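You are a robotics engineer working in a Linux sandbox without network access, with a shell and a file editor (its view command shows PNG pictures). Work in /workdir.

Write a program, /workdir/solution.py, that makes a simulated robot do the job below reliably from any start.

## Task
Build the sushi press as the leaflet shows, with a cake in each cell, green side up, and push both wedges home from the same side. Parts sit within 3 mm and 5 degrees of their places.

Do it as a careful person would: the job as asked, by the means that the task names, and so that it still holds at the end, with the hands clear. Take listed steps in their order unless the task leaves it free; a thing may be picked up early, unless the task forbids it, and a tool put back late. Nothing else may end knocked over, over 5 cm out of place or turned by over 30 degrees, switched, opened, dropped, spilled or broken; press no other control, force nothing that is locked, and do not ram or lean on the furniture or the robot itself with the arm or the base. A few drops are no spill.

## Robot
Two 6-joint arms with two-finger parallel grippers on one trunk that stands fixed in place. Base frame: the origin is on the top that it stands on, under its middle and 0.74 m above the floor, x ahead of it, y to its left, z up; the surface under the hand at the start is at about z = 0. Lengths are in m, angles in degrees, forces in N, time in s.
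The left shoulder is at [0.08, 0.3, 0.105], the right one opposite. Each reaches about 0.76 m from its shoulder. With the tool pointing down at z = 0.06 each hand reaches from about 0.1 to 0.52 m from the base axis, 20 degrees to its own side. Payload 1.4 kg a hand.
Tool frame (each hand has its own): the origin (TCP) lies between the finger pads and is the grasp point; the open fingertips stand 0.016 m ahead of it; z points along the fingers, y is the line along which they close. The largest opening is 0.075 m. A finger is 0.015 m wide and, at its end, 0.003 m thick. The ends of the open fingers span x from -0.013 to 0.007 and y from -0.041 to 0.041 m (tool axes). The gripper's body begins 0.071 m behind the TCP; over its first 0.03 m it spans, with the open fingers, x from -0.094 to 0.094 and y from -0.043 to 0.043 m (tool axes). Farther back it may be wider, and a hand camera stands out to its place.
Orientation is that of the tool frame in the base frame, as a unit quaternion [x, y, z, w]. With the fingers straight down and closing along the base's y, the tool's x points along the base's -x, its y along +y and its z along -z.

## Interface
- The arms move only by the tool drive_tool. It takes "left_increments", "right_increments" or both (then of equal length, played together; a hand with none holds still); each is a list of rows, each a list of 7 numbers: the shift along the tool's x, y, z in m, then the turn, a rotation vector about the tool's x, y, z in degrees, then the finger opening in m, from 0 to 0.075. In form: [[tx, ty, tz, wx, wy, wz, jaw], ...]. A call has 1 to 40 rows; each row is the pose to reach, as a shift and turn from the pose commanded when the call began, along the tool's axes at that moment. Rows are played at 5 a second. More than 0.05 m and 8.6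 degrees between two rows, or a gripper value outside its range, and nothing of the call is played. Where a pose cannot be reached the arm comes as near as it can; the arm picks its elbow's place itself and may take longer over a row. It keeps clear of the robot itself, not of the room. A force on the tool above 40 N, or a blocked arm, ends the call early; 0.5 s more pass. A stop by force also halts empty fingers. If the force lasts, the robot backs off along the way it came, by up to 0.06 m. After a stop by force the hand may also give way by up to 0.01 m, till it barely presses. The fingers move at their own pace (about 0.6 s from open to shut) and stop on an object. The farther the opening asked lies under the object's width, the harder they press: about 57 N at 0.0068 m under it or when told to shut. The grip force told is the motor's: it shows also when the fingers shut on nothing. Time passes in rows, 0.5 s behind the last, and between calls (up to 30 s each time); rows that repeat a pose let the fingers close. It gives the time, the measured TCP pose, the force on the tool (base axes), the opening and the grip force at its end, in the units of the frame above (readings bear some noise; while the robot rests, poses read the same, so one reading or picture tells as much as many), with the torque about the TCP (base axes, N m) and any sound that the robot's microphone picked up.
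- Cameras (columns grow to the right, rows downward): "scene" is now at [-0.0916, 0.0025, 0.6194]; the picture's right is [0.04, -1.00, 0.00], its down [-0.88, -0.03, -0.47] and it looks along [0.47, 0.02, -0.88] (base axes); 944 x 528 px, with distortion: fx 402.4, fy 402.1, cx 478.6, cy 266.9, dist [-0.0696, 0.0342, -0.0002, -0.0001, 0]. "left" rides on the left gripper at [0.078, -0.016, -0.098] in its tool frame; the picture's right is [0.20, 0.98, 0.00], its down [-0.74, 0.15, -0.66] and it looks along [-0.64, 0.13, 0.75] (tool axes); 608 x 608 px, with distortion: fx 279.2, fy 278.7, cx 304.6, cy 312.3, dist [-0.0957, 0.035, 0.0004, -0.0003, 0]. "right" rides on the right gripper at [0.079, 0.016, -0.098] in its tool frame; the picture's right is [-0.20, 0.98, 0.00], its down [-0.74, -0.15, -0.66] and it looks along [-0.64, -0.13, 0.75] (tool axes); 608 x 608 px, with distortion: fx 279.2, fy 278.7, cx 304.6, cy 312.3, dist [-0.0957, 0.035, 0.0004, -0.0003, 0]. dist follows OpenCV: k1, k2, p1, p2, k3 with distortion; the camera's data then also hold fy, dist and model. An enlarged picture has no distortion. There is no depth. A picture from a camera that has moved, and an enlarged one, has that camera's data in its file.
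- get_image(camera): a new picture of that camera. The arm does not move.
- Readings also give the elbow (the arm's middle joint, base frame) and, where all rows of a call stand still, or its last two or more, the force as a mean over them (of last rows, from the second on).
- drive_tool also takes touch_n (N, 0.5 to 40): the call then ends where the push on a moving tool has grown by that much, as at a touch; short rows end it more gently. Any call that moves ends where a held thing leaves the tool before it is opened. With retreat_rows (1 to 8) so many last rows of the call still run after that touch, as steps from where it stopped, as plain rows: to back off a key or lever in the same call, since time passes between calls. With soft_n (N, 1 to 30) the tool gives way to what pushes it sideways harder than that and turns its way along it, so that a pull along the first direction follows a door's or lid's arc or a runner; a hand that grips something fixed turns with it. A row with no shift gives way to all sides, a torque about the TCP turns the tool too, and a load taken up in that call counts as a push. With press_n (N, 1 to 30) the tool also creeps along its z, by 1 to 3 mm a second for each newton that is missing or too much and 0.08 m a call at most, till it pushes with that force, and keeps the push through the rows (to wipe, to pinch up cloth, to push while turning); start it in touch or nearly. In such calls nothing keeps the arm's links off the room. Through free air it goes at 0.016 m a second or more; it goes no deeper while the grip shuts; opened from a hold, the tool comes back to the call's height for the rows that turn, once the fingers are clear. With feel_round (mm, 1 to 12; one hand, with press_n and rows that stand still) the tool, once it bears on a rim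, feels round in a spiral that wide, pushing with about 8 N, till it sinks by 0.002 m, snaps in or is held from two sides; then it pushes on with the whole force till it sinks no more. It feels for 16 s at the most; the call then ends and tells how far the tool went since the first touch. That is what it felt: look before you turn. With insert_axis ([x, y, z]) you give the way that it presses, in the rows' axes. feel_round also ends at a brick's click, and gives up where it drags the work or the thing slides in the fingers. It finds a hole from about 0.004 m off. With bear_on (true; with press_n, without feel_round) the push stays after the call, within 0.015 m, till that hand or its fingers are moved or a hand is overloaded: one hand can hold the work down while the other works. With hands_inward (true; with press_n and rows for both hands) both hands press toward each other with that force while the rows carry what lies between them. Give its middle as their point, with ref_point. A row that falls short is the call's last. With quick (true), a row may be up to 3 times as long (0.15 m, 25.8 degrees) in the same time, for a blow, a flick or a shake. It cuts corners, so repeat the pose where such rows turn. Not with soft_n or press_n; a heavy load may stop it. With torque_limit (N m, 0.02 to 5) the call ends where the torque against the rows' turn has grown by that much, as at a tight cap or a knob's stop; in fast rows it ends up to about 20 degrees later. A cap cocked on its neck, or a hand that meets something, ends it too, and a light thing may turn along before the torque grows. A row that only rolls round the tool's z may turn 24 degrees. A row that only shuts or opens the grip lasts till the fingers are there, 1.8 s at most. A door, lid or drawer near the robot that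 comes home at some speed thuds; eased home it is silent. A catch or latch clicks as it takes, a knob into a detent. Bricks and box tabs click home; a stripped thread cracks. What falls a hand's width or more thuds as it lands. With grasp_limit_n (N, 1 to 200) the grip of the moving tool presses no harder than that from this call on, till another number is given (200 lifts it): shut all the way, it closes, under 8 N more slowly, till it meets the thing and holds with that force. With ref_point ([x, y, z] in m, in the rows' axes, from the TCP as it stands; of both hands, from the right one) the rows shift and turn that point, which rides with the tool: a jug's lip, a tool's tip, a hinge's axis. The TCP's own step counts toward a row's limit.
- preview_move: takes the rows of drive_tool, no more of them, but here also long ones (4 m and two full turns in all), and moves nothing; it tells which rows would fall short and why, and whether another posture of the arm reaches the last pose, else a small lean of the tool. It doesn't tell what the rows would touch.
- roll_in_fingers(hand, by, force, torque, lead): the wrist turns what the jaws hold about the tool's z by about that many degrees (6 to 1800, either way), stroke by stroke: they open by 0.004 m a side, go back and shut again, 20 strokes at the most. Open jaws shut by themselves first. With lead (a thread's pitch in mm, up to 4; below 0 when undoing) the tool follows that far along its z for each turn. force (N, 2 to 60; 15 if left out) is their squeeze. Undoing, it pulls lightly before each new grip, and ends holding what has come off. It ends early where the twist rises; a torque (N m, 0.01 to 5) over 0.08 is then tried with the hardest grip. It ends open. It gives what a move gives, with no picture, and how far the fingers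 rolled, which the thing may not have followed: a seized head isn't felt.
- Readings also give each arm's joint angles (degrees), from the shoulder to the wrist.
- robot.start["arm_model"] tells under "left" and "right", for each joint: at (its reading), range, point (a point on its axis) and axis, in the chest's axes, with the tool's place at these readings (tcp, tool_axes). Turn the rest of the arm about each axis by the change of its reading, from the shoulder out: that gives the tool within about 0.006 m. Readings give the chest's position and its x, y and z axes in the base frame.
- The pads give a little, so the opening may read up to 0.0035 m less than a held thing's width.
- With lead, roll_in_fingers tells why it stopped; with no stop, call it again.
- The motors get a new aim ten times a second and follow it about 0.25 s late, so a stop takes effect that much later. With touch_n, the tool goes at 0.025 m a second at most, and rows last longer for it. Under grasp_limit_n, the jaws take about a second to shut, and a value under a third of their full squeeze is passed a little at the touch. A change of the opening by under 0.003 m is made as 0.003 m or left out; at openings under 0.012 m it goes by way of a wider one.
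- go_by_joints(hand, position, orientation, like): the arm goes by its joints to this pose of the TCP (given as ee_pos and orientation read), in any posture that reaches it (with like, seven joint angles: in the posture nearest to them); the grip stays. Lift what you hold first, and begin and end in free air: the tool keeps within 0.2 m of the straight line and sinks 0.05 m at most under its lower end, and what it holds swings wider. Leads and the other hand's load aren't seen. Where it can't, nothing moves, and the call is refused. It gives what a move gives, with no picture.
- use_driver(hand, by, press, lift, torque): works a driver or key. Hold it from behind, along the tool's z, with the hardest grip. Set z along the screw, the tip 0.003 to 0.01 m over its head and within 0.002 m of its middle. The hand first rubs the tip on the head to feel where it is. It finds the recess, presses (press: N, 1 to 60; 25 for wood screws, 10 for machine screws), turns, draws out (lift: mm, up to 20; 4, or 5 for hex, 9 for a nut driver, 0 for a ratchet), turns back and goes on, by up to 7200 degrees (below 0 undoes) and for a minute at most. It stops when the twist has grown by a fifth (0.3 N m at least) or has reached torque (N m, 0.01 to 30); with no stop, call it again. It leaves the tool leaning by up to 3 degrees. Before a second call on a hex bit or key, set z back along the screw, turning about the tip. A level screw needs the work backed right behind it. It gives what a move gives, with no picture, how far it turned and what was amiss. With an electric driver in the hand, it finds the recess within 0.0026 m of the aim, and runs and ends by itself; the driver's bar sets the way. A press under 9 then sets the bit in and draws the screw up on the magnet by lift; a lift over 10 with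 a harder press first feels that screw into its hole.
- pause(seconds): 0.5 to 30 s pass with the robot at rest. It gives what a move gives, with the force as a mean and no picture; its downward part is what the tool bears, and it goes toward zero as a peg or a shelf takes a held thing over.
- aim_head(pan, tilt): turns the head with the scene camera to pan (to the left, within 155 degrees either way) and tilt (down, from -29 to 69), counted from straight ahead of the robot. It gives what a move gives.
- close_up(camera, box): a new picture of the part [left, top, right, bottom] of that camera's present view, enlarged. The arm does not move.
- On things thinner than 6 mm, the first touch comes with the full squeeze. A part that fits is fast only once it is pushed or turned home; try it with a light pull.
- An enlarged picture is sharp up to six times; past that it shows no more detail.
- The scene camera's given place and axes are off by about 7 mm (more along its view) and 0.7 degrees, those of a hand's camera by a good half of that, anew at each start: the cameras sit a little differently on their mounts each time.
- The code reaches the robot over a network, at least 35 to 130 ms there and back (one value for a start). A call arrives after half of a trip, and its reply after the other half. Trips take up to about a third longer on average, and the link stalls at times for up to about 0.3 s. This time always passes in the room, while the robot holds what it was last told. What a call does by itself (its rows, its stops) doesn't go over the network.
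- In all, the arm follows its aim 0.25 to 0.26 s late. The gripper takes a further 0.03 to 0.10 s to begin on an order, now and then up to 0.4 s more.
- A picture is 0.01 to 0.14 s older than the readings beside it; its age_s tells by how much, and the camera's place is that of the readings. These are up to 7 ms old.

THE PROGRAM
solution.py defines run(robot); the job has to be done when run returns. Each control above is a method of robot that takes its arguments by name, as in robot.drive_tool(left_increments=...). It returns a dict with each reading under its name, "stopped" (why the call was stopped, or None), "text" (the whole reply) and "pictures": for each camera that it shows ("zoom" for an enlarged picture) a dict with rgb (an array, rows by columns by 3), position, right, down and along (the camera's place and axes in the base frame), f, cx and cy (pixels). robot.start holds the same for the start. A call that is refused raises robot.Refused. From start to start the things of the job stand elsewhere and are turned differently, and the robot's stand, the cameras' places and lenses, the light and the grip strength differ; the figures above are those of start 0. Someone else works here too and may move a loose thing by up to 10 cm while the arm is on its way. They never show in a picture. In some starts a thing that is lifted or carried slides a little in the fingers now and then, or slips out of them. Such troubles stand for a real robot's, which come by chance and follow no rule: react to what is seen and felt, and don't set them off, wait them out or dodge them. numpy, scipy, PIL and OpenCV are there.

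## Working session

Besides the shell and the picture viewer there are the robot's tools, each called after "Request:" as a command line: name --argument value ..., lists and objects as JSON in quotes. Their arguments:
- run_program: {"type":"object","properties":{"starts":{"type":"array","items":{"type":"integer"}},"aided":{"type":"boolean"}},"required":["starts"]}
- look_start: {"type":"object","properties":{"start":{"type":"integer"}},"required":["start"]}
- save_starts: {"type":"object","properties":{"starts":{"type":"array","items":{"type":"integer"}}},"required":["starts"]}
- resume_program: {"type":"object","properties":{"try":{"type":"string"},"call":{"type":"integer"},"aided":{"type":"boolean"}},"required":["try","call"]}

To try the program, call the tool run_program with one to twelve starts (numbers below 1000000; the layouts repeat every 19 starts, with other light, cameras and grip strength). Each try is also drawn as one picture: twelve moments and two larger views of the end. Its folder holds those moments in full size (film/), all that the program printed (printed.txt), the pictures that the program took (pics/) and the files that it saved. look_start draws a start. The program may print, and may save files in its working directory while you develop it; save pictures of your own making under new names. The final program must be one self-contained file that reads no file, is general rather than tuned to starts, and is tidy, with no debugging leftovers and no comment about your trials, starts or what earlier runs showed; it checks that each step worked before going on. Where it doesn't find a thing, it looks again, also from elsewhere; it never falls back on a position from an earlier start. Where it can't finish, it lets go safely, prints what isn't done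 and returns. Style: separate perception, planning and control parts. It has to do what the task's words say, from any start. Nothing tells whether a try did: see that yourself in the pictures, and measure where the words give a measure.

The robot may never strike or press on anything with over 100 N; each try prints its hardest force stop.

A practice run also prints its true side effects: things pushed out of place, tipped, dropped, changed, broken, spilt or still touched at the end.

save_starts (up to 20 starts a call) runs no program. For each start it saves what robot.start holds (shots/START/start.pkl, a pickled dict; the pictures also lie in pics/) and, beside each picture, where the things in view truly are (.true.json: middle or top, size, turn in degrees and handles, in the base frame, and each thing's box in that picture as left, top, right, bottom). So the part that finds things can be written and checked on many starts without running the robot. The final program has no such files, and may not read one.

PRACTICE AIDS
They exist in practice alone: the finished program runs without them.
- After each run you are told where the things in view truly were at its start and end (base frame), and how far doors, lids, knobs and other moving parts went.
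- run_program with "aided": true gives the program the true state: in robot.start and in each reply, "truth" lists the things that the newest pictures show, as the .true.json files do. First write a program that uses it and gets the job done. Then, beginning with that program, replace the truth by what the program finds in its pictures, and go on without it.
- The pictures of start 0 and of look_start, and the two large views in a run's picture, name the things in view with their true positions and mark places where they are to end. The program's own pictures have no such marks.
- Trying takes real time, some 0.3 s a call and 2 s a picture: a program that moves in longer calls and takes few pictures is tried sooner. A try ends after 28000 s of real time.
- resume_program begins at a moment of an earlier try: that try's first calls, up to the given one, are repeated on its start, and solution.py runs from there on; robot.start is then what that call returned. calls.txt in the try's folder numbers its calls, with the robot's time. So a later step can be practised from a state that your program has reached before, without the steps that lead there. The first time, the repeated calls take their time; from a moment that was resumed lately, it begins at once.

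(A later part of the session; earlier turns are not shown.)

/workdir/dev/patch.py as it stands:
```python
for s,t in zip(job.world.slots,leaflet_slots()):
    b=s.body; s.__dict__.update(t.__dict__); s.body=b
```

```bash
cd /workdir && cat src/32_search.py src/34_world.py
```

```text
# ======================================================================================
# Perception: searching pictures for things
# ======================================================================================
MAIN_MATERIAL = {'base': PALE, 'mould board': BOARD, 'cake board': BOARD, 'cake': GREEN, 'bar': ORANGE, 'wedge': DARK}
SEARCH_ROUNDS = (('base',), ('mould board', 'cake board'), ('long wall', 'lid', 'bar', 'cake'),
                 ('end wall', 'divider'), ('wedge',))
BOARDS = SEARCH_ROUNDS[1]
# Colours are matched to plain shapes, of which no part hides another.
PLAIN_SHAPES = {**SHAPES, 'cake': Shape([block(both(22.3), both(24.6), zs, material)
                                         for zs, material in (((0, 23), RICE), ((23, 29), GREEN))], 2 * MM)}
# Turns about its middle that leave a thing's outline much the same.
LOOK_ALIKES = {**dict.fromkeys(('long wall', 'end wall', 'divider'), [OVERTURNED]),
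               'cake': [turn(Z, 90 * DEG)], 'wedge': [ON_END, inverse(ON_END)]}


class Body(Node):
    """A thing on the table, with the poses in which it was set down and the grips (tool poses) that failed on it."""
    rested, failed_grips = (), ()

    def __init__(self, kind, T):
        super().__init__(T, SHAPES[kind])
        self.kind, self.agreement, self.support, self.quality = kind, 0.0, 0.0, 0.0

    def middle(self):
        return apply(self.T, self.shape.centre)

    def corners(self):
        return apply(self.T, self.shape.corners)

    def look_alikes(self):
        middle = pose(self.shape.centre)
        return [self.T @ middle @ flip @ inverse(middle) for flip in LOOK_ALIKES.get(self.kind, ())]

    def level_spread(self, shifts, turns):
        """A covariance with deviations along and round the world's axes, at the thing's middle."""
        return spread(shifts, turns, inverse(self.T) @ pose(self.middle()))


class Ground:
    """The height of what is known to stand on the table."""

    def __init__(self, bodies):
        self.bodies = list(bodies)

    def height(self, spots):
        spots = np.c_[np.asarray(spots)[:, :2], np.zeros(len(spots))]
        eye, heights = np.r_[spots[:, :2].mean(0), 100.0], np.zeros(len(spots))
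        for body in self.bodies:
            heights = np.maximum(heights, eye[2] * (1 - body.shape.entry(body.T, eye, spots)[0]))
        return heights

    def lift(self, body, eye):
        """Draws a body toward the eye till it no longer sinks into the ground; False if there was no need."""
        points, toward = apply(body.T, body.shape.face_points), (eye - body.middle()) / (eye - body.middle())[2]
        for rise in np.arange(14) * MM:
            raised = points + rise * toward
            if (self.height(raised) - raised[:, 2] > 1.5 * MM).mean() < 0.02:
                body.T = moved(body.T, (rise + MM * (rise > 0)) * toward)
                return rise > 0
        return False

    def resting_prior(self, body, slack, twist):
        """Keeps a body flat on what is under it, unless that is uneven. Slack (mm) and twist (degrees) are level play."""
        middle, up = body.middle(), body.T[:3, np.abs(body.T[2, :3]).argmax()]
        lean = skew(up * np.sign(up[2])) @ Z
        level = pose(middle, rotation(lean)) @ pose(-middle) @ body.T
        corners = apply(level, body.shape.corners)
        bottom = corners[:, 2].min()
        feet = corners[corners[:, 2] < bottom + 3 * MM]
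        heights = self.height(np.vstack([middle, feet + 0.08 * (middle - feet)]))
        if np.ptp(heights) < 2 * MM and np.linalg.norm(lean) < 7 * DEG and abs(heights[0] - bottom) < 12 * MM:
            play = 3 if body.kind == 'wedge' else 0.5
            return Prior(body, body.level_spread((slack, slack, 0.6), (play, play, twist)), moved(level, (heights[0] - bottom) * Z))
        play = min(8.0, 0.3 / body.shape.radius)
        return Prior(body, body.level_spread((slack + 1, slack + 1, 4), (play, play, twist)))


class Evidence:
    """How each pixel of a view speaks for or against a material; what is explained already says nothing."""

    def __init__(self, view, explained):
        self.view = view
        self.free = ~view.covered(explained, 2 * MM)
        self.free[[0, -1]], self.free[:, [0, -1]] = False, False
        self.within, self.beside = (np.vstack(np.moveaxis(layers, -1, 0) * self.free)
                                    for layers in ((view.chances + view.likeness) / 2 - 0.5, 0.5 - view.chances))

    def score(self, shape, turns, spots, margin, detail):
        """For poses given as rotations and positions: how well the colours fit inside the outline and just beyond it."""
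        view, camera, height = self.view, self.view.camera.T, len(self.free)
        turns, spots = camera[:3, :3].T @ turns, apply(inverse(camera), spots)
        eyes = np.float32(-(spots[:, None] @ turns)[:, 0])
        lens = np.array([[view.focal[0], 0, view.middle[0]], [0, view.focal[1], view.middle[1]], [0, 0, 2]])
        turns, spots = np.float32(lens @ turns), np.float32(spots @ lens.T)

        def facing(points, normals):
            return eyes @ np.float32(normals.T) - np.float32((points * normals).sum(1))

        def mean(layers, points, materials, weights):
            u, v, w = (spots[:, k, None] + turns[..., k, :] @ np.float32(points.T) for k in range(3))
            values = cv2.remap(layers, u / w, np.clip(v / w, 0, height - 1) + np.float32(materials * height), cv2.INTER_NEAREST)
            return np.einsum('ij,ij->i', values, weights) / (weights.sum(1) + 1e-9)
        points, normals = shape.face_points[:detail], shape.face_normals[:detail]
        inside = mean(self.within, points, shape.face_materials[:detail], np.maximum(facing(points, normals), 0))
        rim = np.nonzero(shape.convex)[0]
        rim = rim[::max(1, round(0.8 * len(rim) / detail))]
        points, normals = shape.points[rim], shape.normals[rim]
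        outline = np.float32(facing(points, normals[:, 0]) * facing(points, normals[:, 1]) < 0)
        outward = normals.sum(1) / np.linalg.norm(normals.sum(1), axis=1, keepdims=True)
        return inside + mean(self.beside, points + margin * outward, shape.flank_materials[rim, 0], outline)

    def seeds(self, kind, height, ground, zone, spacing, sharper):
        """Spots of the zone where a thing's middle, at that height, would show near pixels of its colour."""
        view = self.view
        coloured = (view.chances[..., MAIN_MATERIAL.get(kind, PALE)] > 0.5) & self.free
        coloured = cv2.morphologyEx(coloured.astype(np.uint8), cv2.MORPH_OPEN, np.ones((2, 2), np.uint8))
        grid = np.stack(np.meshgrid(*[np.arange(low, high, spacing) for low, high in zone], [0.0]), -1).reshape(-1, 3)
        grid = grid[view.inside(view.project(grid + height * Z), -60)]
        for other in sharper:
            grid = grid[~other.inside(other.project(grid + height * Z), 50)]
        if not len(grid) or not coloured.any():
            return grid[:0]
        grid[:, 2] = ground.height(grid)
        away = cv2.distanceTransform(1 - coloured, cv2.DIST_L2, 3)[..., None] * 2
        pixels, depth = view.project(grid + height * Z), np.linalg.norm(grid - view.camera.T[:3, 3], axis=1)
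        reach = {'base': 12, 'cake': 8, 'mould board': 30, 'cake board': 30}.get(kind, 3) * MM
        return grid[view.inside(pixels) & (view.look_up(away, pixels, 0) * depth / view.focal[0] < reach)][:30000]

    def sightings(self, kind, ground, zone, most, sharper):
        """The poses that the colours suggest where no sharper view shows, each with its score."""
        shape, rng, found = PLAIN_SHAPES[kind], np.random.default_rng(0), []
        spacing = 15 * MM if kind in BOARDS else 10 * MM if kind == 'base' else 5.5 * MM
        margin, step = 0.6 * spacing, min(15 * DEG, 2 * spacing / shape.radius)
        for rest, turns in RESTS.get(kind, [(UPRIGHT, 0)]):
            T = lying(kind, rest)
            coloured = apply(T, shape.face_points[shape.face_materials == MAIN_MATERIAL.get(kind, PALE)])
            seeds = self.seeds(kind, np.median(coloured[:, 2]), ground, zone, spacing, sharper)
            if not len(seeds):
                continue
            yaws = np.arange(0, math.pi if kind != 'wedge' and abs(rest[2, 2]) > 0.9 else 2 * math.pi, step)
            scores = np.array([self.score(shape, P[:3, :3], seeds + P[:3, 3], margin, 64)
                               for P in (turn(Z, yaw) @ T for yaw in yaws)])
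            for _ in range(most):
                i, j = np.unravel_index(scores.argmax(), scores.shape)
                if scores[i, j] < 0.2:
                    break
                spot, yaw = seeds[j], yaws[i]
                for width, slip in ((0.6, 0), (0.15, 0.3), (0.25, 0)):
                    spots = spot + rng.normal(size=(120, 3)) * width * spacing * np.array([1, 1, 0])
                    spots += np.outer(rng.normal(size=120) * slip * shape.radius, (math.cos(yaw), math.sin(yaw), 0))
                    angles = yaw + rng.normal(size=120) * width * step
                    spins = Rotation.from_rotvec(np.outer(angles, Z)).as_matrix()
                    tried = self.score(shape, spins @ T[:3, :3], spots + spins @ T[:3, 3], 0.6 * margin, 150)
                    spot, yaw = spots[tried.argmax()], angles[tried.argmax()]
                found.append((float(tried.max()) - 0.03 * (turns > 0), kind, lying(kind, rest, spot, yaw)))
                alike = np.abs(np.angle(np.exp(2j * math.pi * (yaws - yaws[i]) / (yaws[-1] + step)))) < 50 * DEG
                alike |= kind == 'cake'
                scores[np.ix_(alike, np.linalg.norm(seeds - seeds[j], axis=1) < 0.45 * shape.radius)] = -1
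        return found


def overlap(a, b):
    """Whether two bodies claim the same space."""
    def inside(one, other):
        points = apply(inverse(other.T) @ one.T, one.shape.face_points)
        return ((points > other.shape.low - 2 * MM) & (points < other.shape.high + 2 * MM)).all(1).mean()
    return max(inside(a, b), inside(b, a)) > 0.25


def rate(body, views, known, ground, score):
    """Fits a sighted body to the pictures' edges, on what is under it, and notes how good a find it is."""
    for _ in range(2):
        prior = ground.resting_prior(body, 2 + 0.02 * body.shape.radius / MM, min(6.0, 0.25 / body.shape.radius))
        body.agreement, number, _ = locate([(view, body) for view in views], known + [body], prior, 2)
        if body.agreement < 0.3 or not ground.lift(body, views[0].camera.T[:3, 3]):
            break
    body.quality = (0.75 * body.agreement + 0.25 * score) * number / (number + 8)
    body.support = support(body.agreement, number)
    return body


def search(wanted, views, known, zone, least=0.5):
    """Looks for things, given as {kind: how many}, that the known bodies don't explain. Gives the new bodies.

    The last view is the widest; large things are sighted in that one alone, small ones in the first that shows them.
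    """
    ground, sightings = Ground(b for b in known if b.kind in ('base',) + BOARDS or b.carrier in known), []
    for number, view in enumerate(views if wanted else ()):
        evidence = Evidence(view, [b for b in known if b.kind not in BOARDS or wanted.keys() & BOARDS])
        for kind, count in wanted.items():
            large = SHAPES[kind].radius > 75 * MM
            if not large or view is views[-1]:
                sightings += evidence.sightings(kind, ground, zone, count + 3, [] if large else views[:number])
    tried, fitted = [], []

    def worth_trying(score, body):
        rivals = [(s, other) for s, other in tried if overlap(body, other)]
        twin = any(other.kind == body.kind and np.less(distance(body.T, other.T @ flip), (10 * MM, 20 * DEG)).all()
                   for _, other in rivals for flip in symmetries(body.kind))
        if rivals:
            return not twin and len(rivals) < 6 and score > rivals[0][0] - 0.2
        return sum(b.kind == body.kind and b.quality > least + 0.12 for b in best_of(fitted, wanted)) < wanted[body.kind]
    waiting = [(score, Body(kind, T)) for score, kind, T in sorted(sightings, key=lambda s: -s[0]) if score > 0.3]
    for score, body in waiting * 2:
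        if body.agreement or not worth_trying(score, body):
            continue
        tried.append((score, Body(body.kind, body.T)))
        rate(body, views, known, ground, score)
        if body.kind == 'cake' and score > 0.55 or body.agreement > 0.35:
            twins = [rate(Body(body.kind, T), views, known, ground, score) for T in body.look_alikes()]
            body = max([body] + twins, key=lambda b: b.support)
        if body.quality > least:
            fitted.append(body)
    return best_of(fitted, wanted)


def best_of(bodies, wanted):
    chosen = []
    for body in sorted(bodies, key=lambda b: -b.quality):
        if sum(b.kind == body.kind for b in chosen) < wanted[body.kind] and not any(overlap(body, b) for b in chosen):
            chosen.append(body)
    return chosen


def symmetries(kind):
    return [np.eye(4)] if kind == 'wedge' else [np.eye(4), turn(Z, math.pi)]



# ======================================================================================
# Perception: what is known of the table
# ======================================================================================
PLAY = {'cake': ((7, 7, 9), 9), 'lid': ((2.5, 2.5, 3), 4), 'bar': ((3, 3, 3), 4), 'wedge': ((1.5, 0.8, 1.5), 3.8)}
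# The wedges go 1.75 mm deeper than the leaflet draws them, so that their heavy heads cannot tip them over the bar's edge.
WEDGE_Y = -6 + 1.75


class Slot:
    """A part's place in the base's frame, as the leaflet shows it.

    Counted in mm from there along `way`, the part is well outside at `clear` and meets its neighbours at `entry`.
    Where the fingers have no room, it may be let go short of its place by one of `drops`.
    """

    def __init__(self, name, kind, position, across, clear, entry, drops=(0,), way=Z):
        self.name, self.kind, self.way, self.body, self.visit = name, kind, way, None, None
        self.local = pose(np.array(position) * MM) @ turn(Z, 90 * DEG * across)
        self.clear, self.entry, self.drops = clear * MM, entry * MM, np.array(drops) * MM

    def poses(self, base, out=0.0):
        """The equivalent poses of the part, that far out of its place."""
        return [base.T @ moved(self.local, out * self.way) @ flip for flip in symmetries(self.kind)]

    def pose_for(self, base, body):
        return min(self.poses(base), key=lambda T: distance(T, body.T)[1])

    def offset(self, base, body):
        """How the body lies against its place: the shift of its middle in the base's frame, and its turn."""
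        T = self.pose_for(base, body)
        return (body.middle() - apply(T, body.shape.centre)) @ base.T[:3, :3], distance(T, body.T)[1]

    def holds(self, base, body, plays=PLAY):
        """Whether the body shows in its place, within the play that the press leaves it."""
        offset, angle = self.offset(base, body)
        shifts, degrees = plays.get(self.kind, ((2, 2, 2), 4))
        return body.kind == self.kind and (np.abs(offset) < np.multiply(shifts, MM)).all() and angle < degrees * DEG

    def has_taken(self, base, body):
        """The same, but a wedge need only be in its post."""
        return self.holds(base, body, {**PLAY, 'wedge': ((4, 20, 5), 14)})


def leaflet_slots():
    sides = (('left', -1), ('right', 1))
    return ([Slot(f'{name} long wall', 'long wall', (0, s * GROOVE_Y, SLAB_TOP), False, 18, 6)
             for name, s in (('far', 1), ('near', -1))]
            + [Slot(f'{name} {kind}', kind, (s * x, 0, FLOOR_TOP), True, 46, 19.4, (0, 4, 8, 12))
               for kind, x in (('end wall', END_WALL_X), ('divider', DIVIDER_X)) for name, s in sides]
            + [Slot(f'{name} cake', 'cake', (s * CELL_PITCH, 0, FLOOR_TOP), False, 46, 38, (25, 28, 31))
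               for name, s in (('middle', 0),) + sides]
            + [Slot('lid', 'lid', (0, 0, 58), False, 17, 8), Slot('bar', 'bar', (0, 0, 96), False, 54, 46)]
            + [Slot(f'{name} wedge', 'wedge', (s * POST_X, WEDGE_Y, 109.8), False, 46, 34, (3.5,), unit((0, -1, 0.06)))
               for name, s in sides])


FLOOR = Shape([block(both(2000), both(2000), (-500, 0))])
# Round the press's own part of the table nothing is looked at: the arms keep off the wall and high above the sides.
WORK_ZONE = np.array([(-0.40, 0.34), (-0.62, 0.62)])
SURROUNDINGS = Shape([block((370, 900), both(1500), (0, 900))]
                     + [block(xs, (s * 625, s * 1500), (0, top)) for s in (-1, 1) for xs, top in (((-900, 400), 110), ((20, 400), 300))])


class World:
    """The things found so far. Parts in the press ride on its base, and a held part rides on the hand's camera."""

    def __init__(self):
        self.bodies, self.slots, self.home, self.lost_at = [], leaflet_slots(), None, None

    def of_kind(self, *kinds):
        return [body for body in self.bodies if body.kind in kinds]

    @property
    def base(self):
        return self.of_kind('base')[0]

    def press(self):
        return [self.base] + [slot.body for slot in self.slots if slot.body]

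    def loose(self):
        return [body for body in self.bodies if body.kind in RESTS and body.carrier is None]

    def missing(self, kinds):
        return {kind: COUNTS[kind] - len(self.of_kind(kind)) for kind in kinds if len(self.of_kind(kind)) < COUNTS[kind]}

    def forget(self, body):
        self.bodies.remove(body)
        self.lost_at = body.middle()

    def on_press(self, body):
        """Whether a loose part lies on the press or in it."""
        points = apply(inverse(self.base.T) @ body.T, body.shape.face_points)
        return ((np.abs(points[:, :2]) < self.base.shape.high[:2]).all(1) & (points[:, 2] > SLAB_TOP * MM)).mean() > 0.3

    def zone(self):
        return WORK_ZONE + self.home[:2, None]

    def ground(self, without=None):
        return Ground(b for b in self.of_kind(*BOARDS) + self.press() if b is not without)

    def unfinished(self):
        return [slot for slot in self.slots if not (slot.body and slot.holds(self.base, slot.body))]

    def seat(self, slot, body):
        body.ride_on(self.base)
        body.T, slot.body = slot.pose_for(self.base, body), body

    def obstacles(self, without=None):
        nodes = [Node(np.eye(4), FLOOR), Node(np.eye(4), ROBOT_STAND)]
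        if self.home is not None:
            nodes.append(Node(pose(self.home), SURROUNDINGS))
        for board in self.of_kind('mould board'):
            nodes.append(Node(max((board.T @ turn(Z, k * 90 * DEG) for k in range(4)), key=lambda T: T[0, 0]), RACKS))
        return nodes + [Node(body.T, LEAFLET_STAND) if body.kind == 'leaflet' else body
                        for body in self.bodies if body is not without]
```

```bash
cd /workdir && cat src/24_shapes.py && cat dev/tail.py
```

```text
# ======================================================================================
# Perception: the shapes of the parts (mm; x along, y across, z up from the middle of the underside)
# ======================================================================================
SLAB_TOP, FLOOR_TOP, POST_X, POST_HALF, MORTISE, POST_SHOULDER = 22, 28, 122, (10, 8), (106.4, 123.3), 134.6
GROOVE_Y, END_WALL_X, DIVIDER_X, CELL_PITCH = 33, 86, 28, 56


def base_solids():
    (wide, deep), (low, high), root, neck = POST_HALF, MORTISE, SLAB_TOP - 0.6, FLOOR_TOP - 2
    solids = [block(both(120), both(40), (0, 2.7), ORANGE), block(both(139.6), both(57.6), (2.7, root), ORANGE),
              loft([(both(103.5), both(half), z) for half, z in ((27.2, root), (27.2, neck), (26.6, FLOOR_TOP))], PALE)]
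    for s in (-1, 1):
        x, levels = s * POST_X, ((0, root), (0, neck), (0.8, FLOOR_TOP))
        solids += [loft([(both(103.5), (s * (38.7 + chamfer), s * 52), z) for chamfer, z in levels], ORANGE),
                   loft([((s * (103.7 + chamfer), s * 110), both(52), z) for chamfer, z in levels], ORANGE),
                   block(both(wide, x), both(deep), (root, low), PALE),
                   block((x - wide, x - 4.7), both(deep), (low, high), PALE),
                   block((x + 4.7, x + wide), both(deep), (low, high), PALE),
                   loft([(both(wide, x), both(deep), high), (both(wide, x), both(deep), POST_SHOULDER),
                         (both(7.7, x), both(5.4), 140.4)], PALE)]
    return solids


def wall_solids(length, thickness, height, notches, upward):
    """A wall with notches (place, width) that have chamfered mouths, in its upper or its lower edge."""
    def level(h):
        return h if upward else height - h
    root, end, ys = height - 19.4, length / 2, both(thickness / 2)
    solids = [block(both(end), ys, (level(0), level(root)), PALE)]
    xs = [-end] + [x for place, width in notches for x in both(width / 2, place)] + [end]
    for a, b in zip(xs[::2], xs[1::2]):
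        outline = [(a, root), (b, root), (a, height - 3), (b, height - 3),
                   (a + 1.5 * (a > -end), height), (b - 1.5 * (b < end), height)]
        solids.append(prism([(x, level(h)) for x, h in outline], ys, PALE))
    return solids


def lid_solids():
    feet = [loft([(both(22.9, x), both(25.7), 0), (both(24.4, x), both(27.2), 3), (both(24.4, x), both(27.2), 16)], PALE)
            for x in (-CELL_PITCH, 0, CELL_PITCH)]
    return feet + [block(both(81), both(14.8), (16, 26), PALE), block(both(60), both(7.9), (26, 38), PALE)]


def bar_solids():
    solids = [block(both(POST_X - 11), both(15), (0, 14), ORANGE)]
    for s in (-1, 1):
        solids.append(block((s * (POST_X + 11), s * 141), both(15), (0, 14), ORANGE))
        solids += [block(both(11, s * POST_X), (t * 9, t * 15), (0, 14), ORANGE) for t in (-1, 1)]
    return solids


def wedge_solids():
    sections = ((-8.4, 4, 13.6), (26, 4, 10.1), (30, 2.6, 8.3))
    return [block(both(6.9), (-30, -8.4), (0, 19.9), DARK),
            Solid([(s * half, y, z) for y, half, top in sections for s in (-1, 1) for z in (0, top)], DARK)]


def cake_solids():
    angles = (np.arange(12) + 0.5) * math.pi / 6
    stalks = [prism(zip(8.72 * k + 4.3 * np.cos(angles), 25.55 + 4.25 * np.sin(angles)), both(24.3), GREEN) for k in range(-2, 3)]
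    return [block(both(22.3), both(24.6), (0, 23), RICE)] + stalks


def leaning_panel(span, half_width, proud):
    """A stretch of the leaflet, measured up its slope. Its printed frame shows like the rim of a panel that stands proud."""
    return prism([(0.5 * s + depth, 0.866 * s) for s in span for depth in (-proud, 2)], both(half_width))


CROSS_NOTCHES = [(-GROOVE_Y, 11.2), (GROOVE_Y, 11.2)]
LONG_NOTCHES = [(-END_WALL_X, 11.2), (-DIVIDER_X, 7.2), (DIVIDER_X, 7.2), (END_WALL_X, 11.2)]
BOARD_TOP = 8
SHAPES = {'base': Shape(base_solids(), 2.5 * MM),
          'long wall': Shape(wall_solids(206, 10, 44, LONG_NOTCHES, True), 2 * MM),
          'end wall': Shape(wall_solids(100, 10, 38, CROSS_NOTCHES, False), 2 * MM),
          'divider': Shape(wall_solids(100, 6, 38, CROSS_NOTCHES, False), 2 * MM),
          'cake': Shape(cake_solids(), 2 * MM, crispness=0.8),
          'lid': Shape(lid_solids(), 2 * MM),
          'bar': Shape(bar_solids(), 2 * MM),
          'wedge': Shape(wedge_solids(), 1 * MM),
          'mould board': Shape([block(both(130), both(130), (0, BOARD_TOP), BOARD)], 5 * MM),
          'cake board': Shape([block(both(130), both(150), (0, BOARD_TOP), BOARD)], 5 * MM),
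          'leaflet': Shape([leaning_panel((0, 305), 210, 0), leaning_panel((13, 268), 199, 1)], 6 * MM)}
RACKS = Shape([block(both(21, 58), both(3, y + s * (6.5 if abs(y) < 60 else 8.5)), (0, 16)) for y in (-90, -30, 30, 90) for s in (-1, 1)]
              + [block(both(3, x + s * 8.5), both(21), (0, 16)) for x in (-100, -42) for s in (-1, 1)])
LEAFLET_STAND = Shape([prism([(-4, 0), (148, 268), (200, 268), (200, 0)], both(216))])

# The ways in which each kind of part can lie, the usual one first, with the quarter turns that it takes to right it.
UPRIGHT, ON_FACE, ON_END, OVERTURNED = np.eye(4), turn(X, 90 * DEG), turn(Y, 90 * DEG), turn(X, math.pi)
WALL_RESTS = [(UPRIGHT, 0), (ON_FACE, 2), (ON_END, 1), (OVERTURNED, 2)]
RESTS = {'long wall': WALL_RESTS, 'end wall': WALL_RESTS, 'divider': WALL_RESTS,
         'cake': [(UPRIGHT, 0), (ON_FACE, 1), (ON_END, 1), (OVERTURNED, 2)],
         'lid': WALL_RESTS + [(turn(X, 131 * DEG), 3)],
         'bar': [(UPRIGHT, 0), (ON_FACE, 2)],
         'wedge': [(UPRIGHT, 0), (ON_END, 1), (inverse(ON_END), 1), (turn(Y, math.pi), 2), (ON_FACE, 1)]}
COUNTS = {'base': 1, 'mould board': 1, 'cake board': 1, 'long wall': 2, 'lid': 1, 'bar': 1, 'cake': 3,
          'end wall': 2, 'divider': 2, 'wedge': 2}


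@functools.cache
def squashed_cake(axis, share):
    """A cake that the fingers have squeezed to that share of its width along one axis."""
    cake, scale = SHAPES['cake'], np.where(np.arange(3) == axis, share, 1.0)
    solids = [Solid((cake.centre + (solid.corners - cake.centre) * scale) / MM, solid.material) for solid in cake.solids]
    return Shape(solids, 2 * MM, cake.crispness)


def lying(kind, rest, spot=(0, 0, 0), yaw=0.0):
    """The pose of a thing that lies that way with its middle over the spot."""
    shape = SHAPES[kind]
    middle = apply(rest, shape.centre)
    return pose(spot) @ turn(Z, yaw) @ shift(-middle[0], -middle[1], -apply(rest, shape.corners)[:, 2].min()) @ rest



# ---------------- dev harness ----------------
import pickle,time,traceback,sys,os
np.set_printoptions(precision=1,suppress=True,linewidth=200)
_log=open('dev.txt','w'); _t0=time.time(); _n=[0]; _job=[None]; _truth=[[]]; _pic=[0]
_NAMES={'sushi press base':'base','long mould wall':'long wall','thick end wall':'end wall','thin divider':'divider','knotweed sushi cake':'cake','pressing lid':'lid','cross bar':'bar','wedge':'wedge','sushi mould board':'mould board','sushi cake board':'cake board'}
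def L(*a):
    print('%4.0f %4.0f #%d'%(time.time()-_t0,_job[0].rig.readings.get('time_s',0) if _job[0] else 0,_n[0]),*a,file=_log,flush=True)
def _tw(T): return to_twist(T)/np.r_[[MM]*3,[DEG]*3]
class _Robot:
    def __init__(s,r):
        s.r=r; s.start=r.start; s.Refused=r.Refused; s.f=None if os.environ.get('REPLAY') else open('calls.pkl','wb'); s.save('start',{},r.start); _truth[0]=r.start.get('truth',[])
    def save(s,name,kw,rep):
        if s.f is None: return
        rep=dict(rep); rep['pictures']={k:dict(p,rgb=cv2.imencode('.png',np.ascontiguousarray(p['rgb']),[cv2.IMWRITE_PNG_COMPRESSION,1])[1]) for k,p in (rep.get('pictures') or {}).items()}
        pickle.dump((name,kw,rep),s.f); s.f.flush()
    def __getattr__(s,name):
        def f(**kw):
            rep=getattr(s.r,name)(**kw); _n[0]+=1; s.save(name,kw,rep)
            if rep.get('truth'): _truth[0]=rep['truth']
            if name=='drive_tool':
                side='left' if 'left_increments' in kw else 'right'
                snd=[l for l in rep.get('text','').split('\n') if 'sound' in l.lower() or 'heard' in l.lower()]
                if rep['stopped'] or snd or 'touch_n' in kw or 'short' in rep.get('text',''): L('      drive',side,len(kw[side+'_increments']),np.array(kw[side+'_increments'][-1][:3])/MM,{k:v for k,v in kw.items() if 'incr' not in k},'F',np.array(rep[side+'_contact_force']),'w %.1f'%(rep[side+'_gripper_width']/MM),(rep['stopped'] or '')[:70],snd or '','SHORT' if 'short' in rep.get('text','') else '')
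            return rep
        return f
def _err(b):
    ts=[t for t in _truth[0] if _NAMES.get(t['name'])==b.kind]
    if not ts: return ''
    t=min(ts,key=lambda t:np.linalg.norm(b.middle()-t['centre']))
    return 'err %s yaw %.0f/%.0f tilt %.0f/%.0f'%((b.middle()-t['centre'])/MM,math.atan2(b.T[1,0],b.T[0,0])/DEG,t['yaw'],math.acos(min(1,b.T[2,2]))/DEG,t['tilt'])
def _true_off(slot,w):
    ts=[t for t in _truth[0] if _NAMES.get(t['name'])==slot.kind]; bs=[t for t in _truth[0] if t['name']=='sushi press base']
    if not ts or not bs: return ''
    c=np.array(bs[0]['centre'])*(1,1,0); B=max((pose(c)@turn(Z,bs[0]['yaw']*DEG+k) for k in (0,math.pi)),key=lambda T:T[0,1])
    o=min((apply(inverse(B),t['centre'])-apply(slot.local,SHAPES[slot.kind].centre) for t in ts),key=np.linalg.norm)
    return 'TRUE %s'%(o/MM)
def _draw(views,bodies,tag):
    for view in views:
        im=np.ascontiguousarray((255*(view.rgb[...,::-1]/255)**.75).astype(np.uint8))
        for b in bodies:
            if not view.shows(b): continue
            t=Trace(view,b,_job[0].world.bodies,most=500)
            for u in view.project(apply(b.T,t.points)): cv2.circle(im,tuple(np.round(u*16).astype(int)),12,(255,0,0) if b.carrier is not view.camera else (0,0,255),-1,cv2.LINE_AA,4)
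        cv2.putText(im,'%d %s'%(_n[0],tag),(4,16),0,.55,(0,255,255),2)
        os.makedirs('ov',exist_ok=True); _pic[0]+=1; cv2.imwrite('ov/%03d_%03d_%s.jpg'%(_n[0],_pic[0],tag),im)
def _wrap(cls,name,after=None,before=None):
    f=getattr(cls,name)
    def g(s,*a,**k):
        c=before(s,*a,**k) if before else None
        r=f(s,*a,**k)
        if after: after(s,r,c,*a,**k)
        return r
    setattr(cls,name,g)
_last=[None]; _views=[]
_locate=locate
def locate(*a,**k):
    r=_locate(*a,**k); _last[0]='%.2f/%d'%r[:2]; return r
_wrap(Eyes,'hand_view',lambda s,r,c,*a,**k:_views.append(r) or _views.__delitem__(slice(0,-5)))
_wrap(Eyes,'scene_view',lambda s,r,c,*a,**k:_views.append(r) or _views.__delitem__(slice(0,-5)))
def _a(s,r,c,arm,views,without=None):
    L('    press',arm.side,r,_last[0],'cam moved',_tw(inverse(c)@arm.camera.T),'mount',arm.calibration.state[12:15]/MM,'sd',np.sqrt(np.diag(arm.calibration.covariance)[12:15])/MM)
    if without is None: _draw(views,s.world.bodies,'press')
_wrap(Eyes,'fit_press',_a,lambda s,arm,*a,**k:arm.camera.T)
def _a(s,r,c,arm,views):
    P=inverse(arm.tool()@PAD); L('    held',r,_last[0],'moved',_tw(P@arm.held.T@inverse(P@c)),'w %.1f'%(arm.width()/MM),_err(arm.held))
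    _draw(views if sys._getframe(2).f_code.co_name!='look_at_held' or not r else views[1:],[arm.held],'held')
_wrap(Eyes,'fit_held',_a,lambda s,arm,view:arm.held.T)
def _a(s,r,c,arm,body):
    L('    loose',body.kind,r,_last[0],'moved',_tw(inverse(c[0])@body.T),'cam',_tw(inverse(c[1])@arm.camera.T),_err(body)); _draw(_views[-1:],s.world.bodies,'loose')
_wrap(Eyes,'fit_loose',_a,lambda s,arm,body:(body.T,arm.camera.T))
def _a(s,r,c,arm,slot,fall):
    o,a=slot.offset(s.world.base,slot.body); L('    seated',r,_last[0],o/MM,_true_off(slot,s.world),'%.1f deg'%(a/DEG),_err(slot.body)); _draw(_views[-1:],s.world.bodies,'seated')
_wrap(Eyes,'fit_seated',_a)
_wrap(Eyes,'fit_pushed_press',lambda s,r,c,arm,view:(L('    pushed',r,_last[0],'wedge by',(arm.held.middle()-c)/MM),_draw([view],s.world.bodies,'pushed')),lambda s,arm,view:arm.held.middle())
_wrap(Eyes,'check_press',lambda s,r,c,*a:L('    check moved' if r else '    check',r,_last[0],_tw(inverse(c)@s.world.base.T)),lambda s,*a:s.world.base.T)
def _a(s,r,c,*a):
    L('  survey: missing',s.world.missing(COUNTS),'cam',_tw(inverse(s.scene_prior.mean)@s.scene.T))
    for b in s.world.bodies: L('      %-11s q%.2f'%(b.kind,b.quality),b.middle()/MM,'tilt %.0f'%(math.acos(min(1,b.T[2,2]))/DEG),_err(b))
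    _draw(_views[-5:],s.world.bodies,'survey')
_wrap(Eyes,'survey',_a)
_wrap(Eyes,'search_missing',lambda s,r,c,arm:(L('    sweep missing',s.world.missing(RESTS)),_draw([r],s.world.bodies,'sweep')))
_wrap(Eyes,'find_again',lambda s,r,c,arm,b:(L('    find again',b in s.world.bodies,b.middle()/MM,_err(b)),_draw(_views[-1:],s.world.bodies,'again')))
def _v(v): return v and '%s w%.0f tilt %.0f %s jaw %.0f g%.1f c%.1f drop %s at %s'%(v.side,v.grip.width/MM,math.acos(min(1,-v.T[2,2]))/DEG,'cam-low' if v.T[2,0]<-.1 else 'cam-high' if v.T[2,0]>.1 else '',v.jaw/MM,getattr(v.grip,'cost',0),v.cost,v.drop,v.T[:3,3]/MM)
_choose=choose_part
def choose_part(w,c,slot):
    r=_choose(w,c,slot); L('PICK',slot.name,r and _v(r[1]),r and (r[1].grip.askew/DEG if r[1].grip.askew.any() else '')); return r
_wrap(Router,'next_visit',lambda s,r,c,*a:L('PUT',_v(r)))
_wrap(Arm,'feel_to',lambda s,r,c,T,f:L('    feel_to left %.1f'%(r/MM),(s.tool()[:3,3]-T[:3,3])/MM,'%.1f deg'%(distance(s.tool(),T)[1]/DEG)))
_wrap(Arm,'set_jaw',lambda s,r,c,jaw,**k:k and L('    shut',k,'w %.1f'%(s.width()/MM),'N',s.rig.readings[s.side+'_gripper_force']))
_wrap(Job,'__init__',lambda s,r,c,*a:_job.__setitem__(0,s))
import io
class _P(pickle.Pickler):
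    def persistent_id(s,o):
        if isinstance(o,Shape): return next((k for k,v in SHAPES.items() if v is o),'cake')
        if isinstance(o,_Robot): return '@robot'
        if isinstance(o,type) and globals().get(o.__name__) is o: return '@'+o.__name__
        if isinstance(o,np.ndarray) and o.dtype==np.uint8 and o.ndim==3: return ('rgb',o.shape)
def _unsnap(data,robot):
    class U(pickle.Unpickler):
        def persistent_load(s,k):
            return np.broadcast_to(np.uint8(0),k[1]) if isinstance(k,tuple) else robot if k=='@robot' else globals()[k[1:]] if k[0]=='@' else SHAPES[k]
    return U(io.BytesIO(data)).load()
def _snap(tag,*extra):
    b=io.BytesIO(); _P(b).dump((_job[0],extra,_truth[0]))
    with open('snaps.pkl','ab') as f: pickle.dump((_n[0],tag,b.getvalue()),f)
def _snaps(d):
    f=open(d+'/snaps.pkl','rb'); out=[]
    while True:
        try: out.append(pickle.load(f))
        except EOFError: return out
_SNAP=[True]
for _name in ('fit_loose','find_again','fit_seated','fit_held','fit_press'):
    _wrap(Eyes,_name,None,lambda s,arm,*a,_name=_name,**k:_SNAP[0] and _snap(_name,arm,*[x for x in a if not isinstance(x,(View,list))]))
for _name in ('pick','put'):
    _wrap(Job,_name,None,lambda s,*a,_name=_name:_SNAP[0] and _snap(_name,*a))
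_print=print
def print(*a,**k):
    _print(*a,**k)
    if not k: L('!!',*a)
_run=run; _Job=Job
def run(robot):
    global Job
    robot=_Robot(robot)
    if robot.start['time_s']>0:
        d,n=open('/workdir/dev/resume.txt').read().split(); _n[0]=int(n)
        job,extra,_=_unsnap([x for x in _snaps(d) if x[0]==int(n)][-1][2],robot); _job[0]=job
        Job.__new__=lambda c,*a:job; Job.__init__=lambda s,r:None; Job.prepare=lambda s:None
        if os.path.exists('/workdir/dev/patch.py'): 
            g=dict(globals(),job=job,extra=extra); exec(open('/workdir/dev/patch.py').read(),g)
            if g.get('STOP'): return
    try: _run(robot)
    except Exception: print(traceback.format_exc()[-1500:])
    L('end')
    try: _judge(robot)
    except Exception: print(traceback.format_exc()[-600:])
def _judge(robot):
    if not _truth[0]: return
    robot.get_image(camera='scene'); w=_job[0].world; bad=[]; out=[]
    bs=[t for t in _truth[0] if t['name']=='sushi press base'][0]
    B=max((pose(np.array(bs['centre'])*(1,1,0))@turn(Z,bs['yaw']*DEG+k) for k in (0,math.pi)),key=lambda T:T[0,1])
    for slot in w.slots:
        ts=[t for t in _truth[0] if _NAMES.get(t['name'])==slot.kind]
        if not ts: bad.append(slot.name+' unseen'); continue
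        o,t=min((((apply(inverse(B),t['centre'])-apply(slot.local,SHAPES[slot.kind].centre))/MM,t) for t in ts),key=lambda x:np.linalg.norm(x[0]))
        if np.linalg.norm(o)>(5 if slot.kind=='cake' else 2.6) or t['tilt']>4: bad.append('%s %s t%d'%(slot.name,o.round(),t['tilt']))
        if slot.kind=='wedge': out.append(round(o[1],1))
    print('JUDGE','FAIL '+'; '.join(bad)[:300] if bad else 'OK','wedges',*out)
```

```bash
cd /workdir && sed -n 1,215p src/30_vision.py
```

```text
# ======================================================================================
# Perception: pictures, and fitting shapes to their edges
# ======================================================================================
class Node:
    """Something whose pose is estimated: a camera, or a body with a shape. It may ride on another node."""

    def __init__(self, local, shape=None, carrier=None):
        self.local, self.shape, self.carrier = local, shape, carrier

    @property
    def T(self):
        return self.local if self.carrier is None else self.carrier.T @ self.local

    @T.setter
    def T(self, T):
        self.local = T if self.carrier is None else inverse(self.carrier.T) @ T

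    def ride_on(self, carrier):
        T = self.T
        self.carrier = carrier
        self.T = T


def told_pose(picture):
    u, _, vt = np.linalg.svd(np.column_stack([picture['right'], picture['down'], picture['along']]))
    return pose(picture['position'], u @ vt)


# Colour of each material against the table's: mean, deviation and correlations of log(R/G), log(G/B) and log(G).
# Pale wood looks warmer in the shade of other wood.
COLOURS = ((PALE, 1.0, (0.16, 0.30, 0.05), (0.027, 0.038, 0.27), (0.84, -0.65, -0.49)),
           (PALE, 0.3, (0.26, 0.44, -0.4), (0.04, 0.07, 0.35), (0.8, -0.55, -0.55)),
           (ORANGE, 1.0, (0.40, 0.44, -0.53), (0.05, 0.08, 0.27), (0.87, -0.22, -0.2)),
           (DARK, 1.0, (0.29, 0.22, -0.9), (0.062, 0.087, 0.33), (0.91, -0.61, -0.63)),
           (BOARD, 1.0, (0.18, 0.14, -0.61), (0.028, 0.039, 0.24), (0.82, -0.53, -0.53)),
           (GREEN, 1.0, (0.0, 0.49, 0.02), (0.046, 0.1, 0.18), (-0.23, -0.29, -0.37)),
           (GREEN, 0.2, (0.05, 0.68, -0.6), (0.05, 0.13, 0.35), (0.0, -0.3, -0.4)),
           (RICE, 1.0, (0.045, 0.067, -0.1), (0.037, 0.051, 0.3), (0.91, -0.65, -0.71)),
           (TABLE, 1.0, (0.0, 0.0, -0.05), (0.018, 0.02, 0.17), (0.67, -0.45, -0.4)))
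MISTAKEN_FOR = {OTHER: dict.fromkeys(range(8), 1.0), PALE: {RICE: 0.3}, ORANGE: {DARK: 0.7, BOARD: 0.4},
                DARK: {ORANGE: 0.6, BOARD: 0.6, OTHER: 0.4}, BOARD: {DARK: 0.6, RICE: 0.4}, GREEN: {PALE: 0.4},
                RICE: {TABLE: 0.9, OTHER: 0.5}, TABLE: {RICE: 0.9}}
LIKENESS = np.array([[1.0 if a == b else MISTAKEN_FOR[a].get(b, 0.0) for b in range(8)] for a in range(8)], np.float32)
# How little the colour of a polished material says in a camera that may face the window.
GLOSS = np.array([{DARK: 0.55, ORANGE: 0.25}.get(material, 0.0) for material in range(8)])


def material_chances(rgb, white):
    """For each pixel, the chance of each material. An overexposed red or green may be brighter than it reads."""
    logs = np.log((rgb + 4) / (white + 4)).astype(np.float32)
    features = logs @ np.array([[1, 0, 0], [-1, 1, 1], [0, -1, 0]], np.float32)
    clipped = (rgb > (242, 242, 999)) & (rgb[..., 2:] < 228)
    density = np.zeros(rgb.shape[:2] + (8,), np.float32)
    density[..., OTHER] = 2.0
    for material, weight, mean, deviation, (a, b, c) in COLOURS:
        covariance = np.outer(deviation, deviation) * [[1, a, b], [a, 1, c], [b, c, 1]] + np.diag([0.01, 0.01, 0.1]) ** 2
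        root = np.linalg.inv(np.linalg.cholesky(covariance))
        errors = features - np.float32(mean)
        errors[clipped] = np.maximum(errors[clipped], -0.8 * np.broadcast_to(np.float32(deviation), errors.shape)[clipped])
        density[..., material] += weight * np.linalg.det(root) * (1 + ((errors @ root.T.astype(np.float32)) ** 2).sum(-1) / 4) ** -3.5
    return density / density.sum(-1, keepdims=True)


class View:
    """An enlarged picture, the camera node that took it, and the parts of the robot that hid things in it."""

    def __init__(self, picture, camera, screens, slack, glare=False):
        self.camera, self.screens, self.slack, self.glare = camera, list(screens), slack, glare
        self.focal = np.full(2, float(picture['f']))
        self.middle = np.array([picture['cx'], picture['cy']], float) - 0.5
        self.rgb = np.ascontiguousarray(picture['rgb'][..., :3])
        self.size = np.array(self.rgb.shape[1::-1])
        self.smooth = cv2.GaussianBlur(self.rgb.astype(np.float32), (0, 0), 0.7)
        self.coarse = cv2.GaussianBlur(self.smooth, (0, 0), 0.8)[::2, ::2]
        self.chances = self.likeness = self.greenness = None

    def table_colour(self):
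        """The colour of the table: the least warm of the larger areas in front of the robot. None if too little shows."""
        rows, columns = np.indices(self.coarse.shape[:2])
        spots = self.on_level(2 * np.stack([columns, rows], -1), 0.0)
        near = (np.abs(spots[..., 0] - 0.27) < 0.2) & (np.abs(spots[..., 1]) < 0.4) & ~self.covered([], 10 * MM)
        colours = self.coarse[near & (self.coarse[..., 1] > 50)]
        if len(colours) < 2000:
            return None
        warmth = np.log(colours[:, 0] / np.maximum(colours[:, 2], 1))
        return np.median(colours[warmth < np.percentile(warmth, 10) + 0.12], axis=0)

    def classify(self, white):
        self.chances = material_chances(self.coarse, white)
        self.likeness = self.chances @ LIKENESS.T
        self.greenness = np.log((self.coarse + 4) / (white + 4)) @ (-1, 1.5, -0.5)

    def look_up(self, layers, pixels, which):
        columns = np.clip((pixels[..., 0] * 0.5 + 0.5).astype(int), 0, layers.shape[1] - 1)
        rows = np.clip((pixels[..., 1] * 0.5 + 0.5).astype(int), 0, layers.shape[0] - 1)
        return layers[rows, columns, which]

    def covered(self, bodies, margin):
        """The coarse pixels that the robot or these bodies cover."""
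        mask, back = np.zeros(self.coarse.shape[:2], np.uint8), inverse(self.camera.T)
        for node, grow in [(b, margin) for b in bodies] + [(s, margin + self.slack) for s in self.screens]:
            for solid in node.shape.solids:
                local = apply(back @ node.T, solid.corners)
                if local[:, 2].max() > 0.02:
                    local[:, 2] = np.maximum(local[:, 2], 0.02)
                    outline = cv2.convexHull(np.clip(self.pixels(local) / 2, -2e4, 2e4).round().astype(np.int32))
                    cv2.fillConvexPoly(mask, outline, 1)
                    cv2.polylines(mask, [outline], True, 1, int(np.clip(grow * self.focal[0] / local[:, 2].mean(), 1, 100)))
        return mask > 0

    def pixels(self, local):
        return local[..., :2] / np.maximum(local[..., 2:], 1e-3) * self.focal + self.middle

    def project(self, points):
        return self.pixels(apply(inverse(self.camera.T), points))

    def inside(self, pixels, border=3):
        return ((pixels > border) & (pixels < self.size - 1 - border)).all(-1)

    def shows(self, body):
        return self.inside(self.project(apply(body.T, body.shape.points[::8]))).any()

    def rays(self, pixels):
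        flat = (np.asarray(pixels, float) - self.middle) / self.focal
        return np.concatenate([flat, np.ones_like(flat[..., :1])], -1) @ self.camera.T[:3, :3].T

    def on_level(self, pixels, height):
        rays, eye = self.rays(pixels), self.camera.T[:3, 3]
        return eye + rays * ((height - eye[2]) / np.minimum(rays[..., 2:], -1e-3))

    def unhidden(self, points, bodies):
        eye = self.camera.T[:3, 3]
        seen = in_sight(eye, points, bodies, -0.1 * MM)
        seen[seen] = in_sight(eye, points[seen], self.screens, self.slack)
        return seen

    def materials_toward(self, points, bodies):
        """The material of the first body that each ray through the points meets."""
        nearest, materials = np.full(len(points), np.inf), np.full(len(points), TABLE)
        for body in in_the_way(bodies, self.camera.T[:3, 3], points):
            share, which = body.shape.entry(body.T, self.camera.T[:3, 3], points)
            materials = np.where(share < nearest, body.shape.materials[which], materials)
            nearest = np.minimum(share, nearest)
        return materials

    def green_match(self, bodies):
        """How much of the green that the picture or the bodies show is common to both."""
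        rows, columns = np.nonzero(~self.covered([], 0.0)[::3, ::3])
        pixels = 6.0 * np.c_[columns, rows]
        expected = self.materials_toward(self.camera.T[:3, 3] + self.rays(pixels), bodies) == GREEN
        seen = self.greenness[3 * rows, 3 * columns] > 0.12
        return (expected & seen).sum() / ((expected | seen).sum() + 1)


def in_the_way(nodes, eye, points):
    """The nodes that the rays from the eye through the points may meet."""
    if not len(points) or not nodes:
        return []
    rays = (points - eye) / np.linalg.norm(points - eye, axis=1, keepdims=True)
    centres = np.array([apply(node.T, node.shape.centre) for node in nodes]) - eye
    reach = np.array([node.shape.radius for node in nodes]) + 6 * MM
    met = (centres ** 2).sum(1) - np.maximum((rays @ centres.T).max(0), 0) ** 2 < reach ** 2
    return [node for node, near in zip(nodes, met) if near]


def in_sight(eye, points, nodes, grow):
    """Which points the nodes, grown by that much, leave in sight of the eye."""
    seen = np.ones(len(points), bool)
    for node in in_the_way(nodes, eye, points):
        seen[seen] = node.shape.entry(node.T, eye, points[seen], grow)[0] > 1
    return seen


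def sample(image, pixels):
    grid = pixels.reshape(len(pixels), -1, 2).astype(np.float32)
    values = cv2.remap(image, grid, None, cv2.INTER_LINEAR, borderMode=cv2.BORDER_REPLICATE)
    return values.reshape(*pixels.shape[:-1], *image.shape[2:])


EDGE_RADIUS = 0.6 * MM


class Trace:
    """The visible edge points of one body in one view, and the picture's edges near them."""

    def __init__(self, view, body, bodies, most=700):
        self.view, self.body = view, body
        shape, T = body.shape, inverse(view.camera.T) @ body.T
        local = apply(T, shape.points)
        rays = local / np.linalg.norm(local, axis=1, keepdims=True)
        facing = -np.einsum('nki,ni->nk', shape.normals @ T[:3, :3].T, rays)
        end_on = np.abs(((shape.tangents @ T[:3, :3].T) * rays).sum(1)) > 0.97
        shown = (facing.max(1) > 0) & ~end_on & ~(shape.blunt & (facing.min(1) > 0))
        keep = np.nonzero((local[:, 2] > 0.02) & view.inside(view.pixels(local)) & shown)[0]
        keep = keep[::max(1, len(keep) // (2 * most))]
        keep = keep[view.unhidden(apply(body.T, shape.points[keep]), bodies)]
        self.index = keep[::max(1, round(len(keep) / most))]
        self.facing = facing[self.index]
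        self.points = self._rounded(rays[self.index] @ T[:3, :3])
        self.grain = float(np.clip(0.35 * MM * view.focal[0] / np.median(local[:, 2]), 1.0, 2.5))
        if len(self.index):
            self._expect(bodies)

    def _rounded(self, rays):
        """Where the edges show, as they are a little rounded: outlines where the rays graze them, creases midway."""
        shape = self.body.shape
        normals, tangents = shape.normals[self.index], shape.tangents[self.index]
        outward, grazed = normals.sum(1), np.cross(tangents, rays)
        shown = np.where(self.facing.min(1, keepdims=True) < 0, grazed * (grazed * outward).sum(1, keepdims=True), outward)
        shown /= np.linalg.norm(shown, axis=1, keepdims=True) + 1e-12
        axis = outward / np.maximum(1 + (normals[:, 0] * normals[:, 1]).sum(1, keepdims=True), 0.5)
        return shape.points[self.index] + EDGE_RADIUS * shape.convex[self.index, None] * (shown - axis)

    def _frame(self):
```

```bash
cd /workdir && cat dev/off.py dev/patch0.py; cat dev/cc.py; cat mk.sh
```

```text
# offline access to the snapshots of a run with the present code
import sys,os,glob,pickle; sys.path.insert(0,'/workdir')
os.environ['REPLAY']='1'; os.makedirs('/tmp/off',exist_ok=True); os.system('rm -rf /tmp/off/ov'); os.chdir('/tmp/off')
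for f in sorted(glob.glob('/workdir/src/*.py'))+['/workdir/dev/tail.py']: exec(compile(open(f).read(),f,'exec'))
from dev.pics import *; from dev.tile import tile
_SNAP[0]=False; _log=sys.stdout
class Fake:
    def __init__(s,calls): s.calls=calls
    def close_up(s,**kw):
        _n[0]+=1; c=s.calls[_n[0]-s.first]; assert c[0]=='close_up',c[0]
        _truth[0]=c[2].get('truth') or _truth[0]
        return dict(c[2],pictures={'zoom':pic(c)})
    class Refused(Exception): pass
def states(run,tags,pick=lambda n:True,start=''):
    d=sorted(glob.glob('/workdir/runs/%s*%s'%(run,start)))[0]; calls=load(run,start); fake=Fake(calls); sn=_snaps(d)
    fake.first=sn[0][0] if calls[0][2]['time_s']>0 else 0
    for n,tag,data in sn:
        if tag in tags.split() and pick(n):
            job,extra,truth=_unsnap(data,fake); _job[0]=job; _truth[0]=truth; _n[0]=n-(tag in('fit_held','fit_press'))
            yield n,tag,job,extra
def show(files,cols=4,scale=.62): cv2.imwrite('/workdir/dev/a.png',tile([cv2.imread(f) for f in files],cols,scale))
for s,t in zip(job.world.slots,leaflet_slots()):
    b=s.body; s.__dict__.update(t.__dict__); s.body=b
exec(open('/workdir/dev/off.py').read())
_log=open('/dev/null','w'); _draw=lambda *a:None
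_ag=[]
_loc0=locate
def locate(pairs,bodies,prior,*a,**k):
    r=_loc0(pairs,bodies,prior,*a,**k)
    if isinstance(prior.node,Body): _ag.append((r[0],pairs[0][0].green_match(bodies),math.acos(min(1,prior.node.T[2,2]))/DEG,prior.node.middle()))
    return r
rows=[]
for run,start in [r.split('_') for r in sys.argv[2:]]:
    for n,tag,job,extra in states(run,sys.argv[1],start=start):
        arm=job.arms[extra[0].side]
        body=arm.held if tag=='fit_held' else extra[1].body
        if body.kind!='cake': continue
        del _ag[:]
        try:
            if tag=='fit_held': v=job.eyes.hand_view(arm,body.corners()); job.eyes.fit_held(arm,[v])
            else: job.eyes.fit_seated(arm,*extra[1:])
        except AssertionError: continue
        true=int(_err(body).split('/')[-1]); got=math.acos(min(1,body.T[2,2]))/DEG
        rows.append((run,start,n,tag,true,got,list(_ag)))
        good=[a for a in _ag if abs(a[2]-true)<6]; bad=[a for a in _ag if abs(a[2]-true)>9]
        f=lambda l:'%.2f+%.2f t%2.0f'%max(l,key=lambda a:a[0]+a[1])[:3] if l else '-'
        best=max(_ag,key=lambda a:a[0]+a[1])
        if os.environ.get('ALL') or abs(got-true)>5 or true>6 or best[0]+best[1]>_ag[0][0]+_ag[0][1]+0.04: _print(run,start[5:],n,tag[4:],'first',f(_ag[:1]),'good',f(good),'bad',f(bad),'true',true,'got %.0f'%got,'d %.1f'%(np.linalg.norm(best[3]-_ag[0][3])/MM))
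pickle.dump(rows,open('/tmp/cc%s.pkl'%sys.argv[2],'wb')); _print(len(rows),'cases; first-hypothesis sums',np.percentile([r[6][0][0]+r[6][0][1] for r in rows if r[4]<4],[0,10,50,90]).round(2).tolist())
#!/bin/bash
cat "$@" > /workdir/solution.py
```

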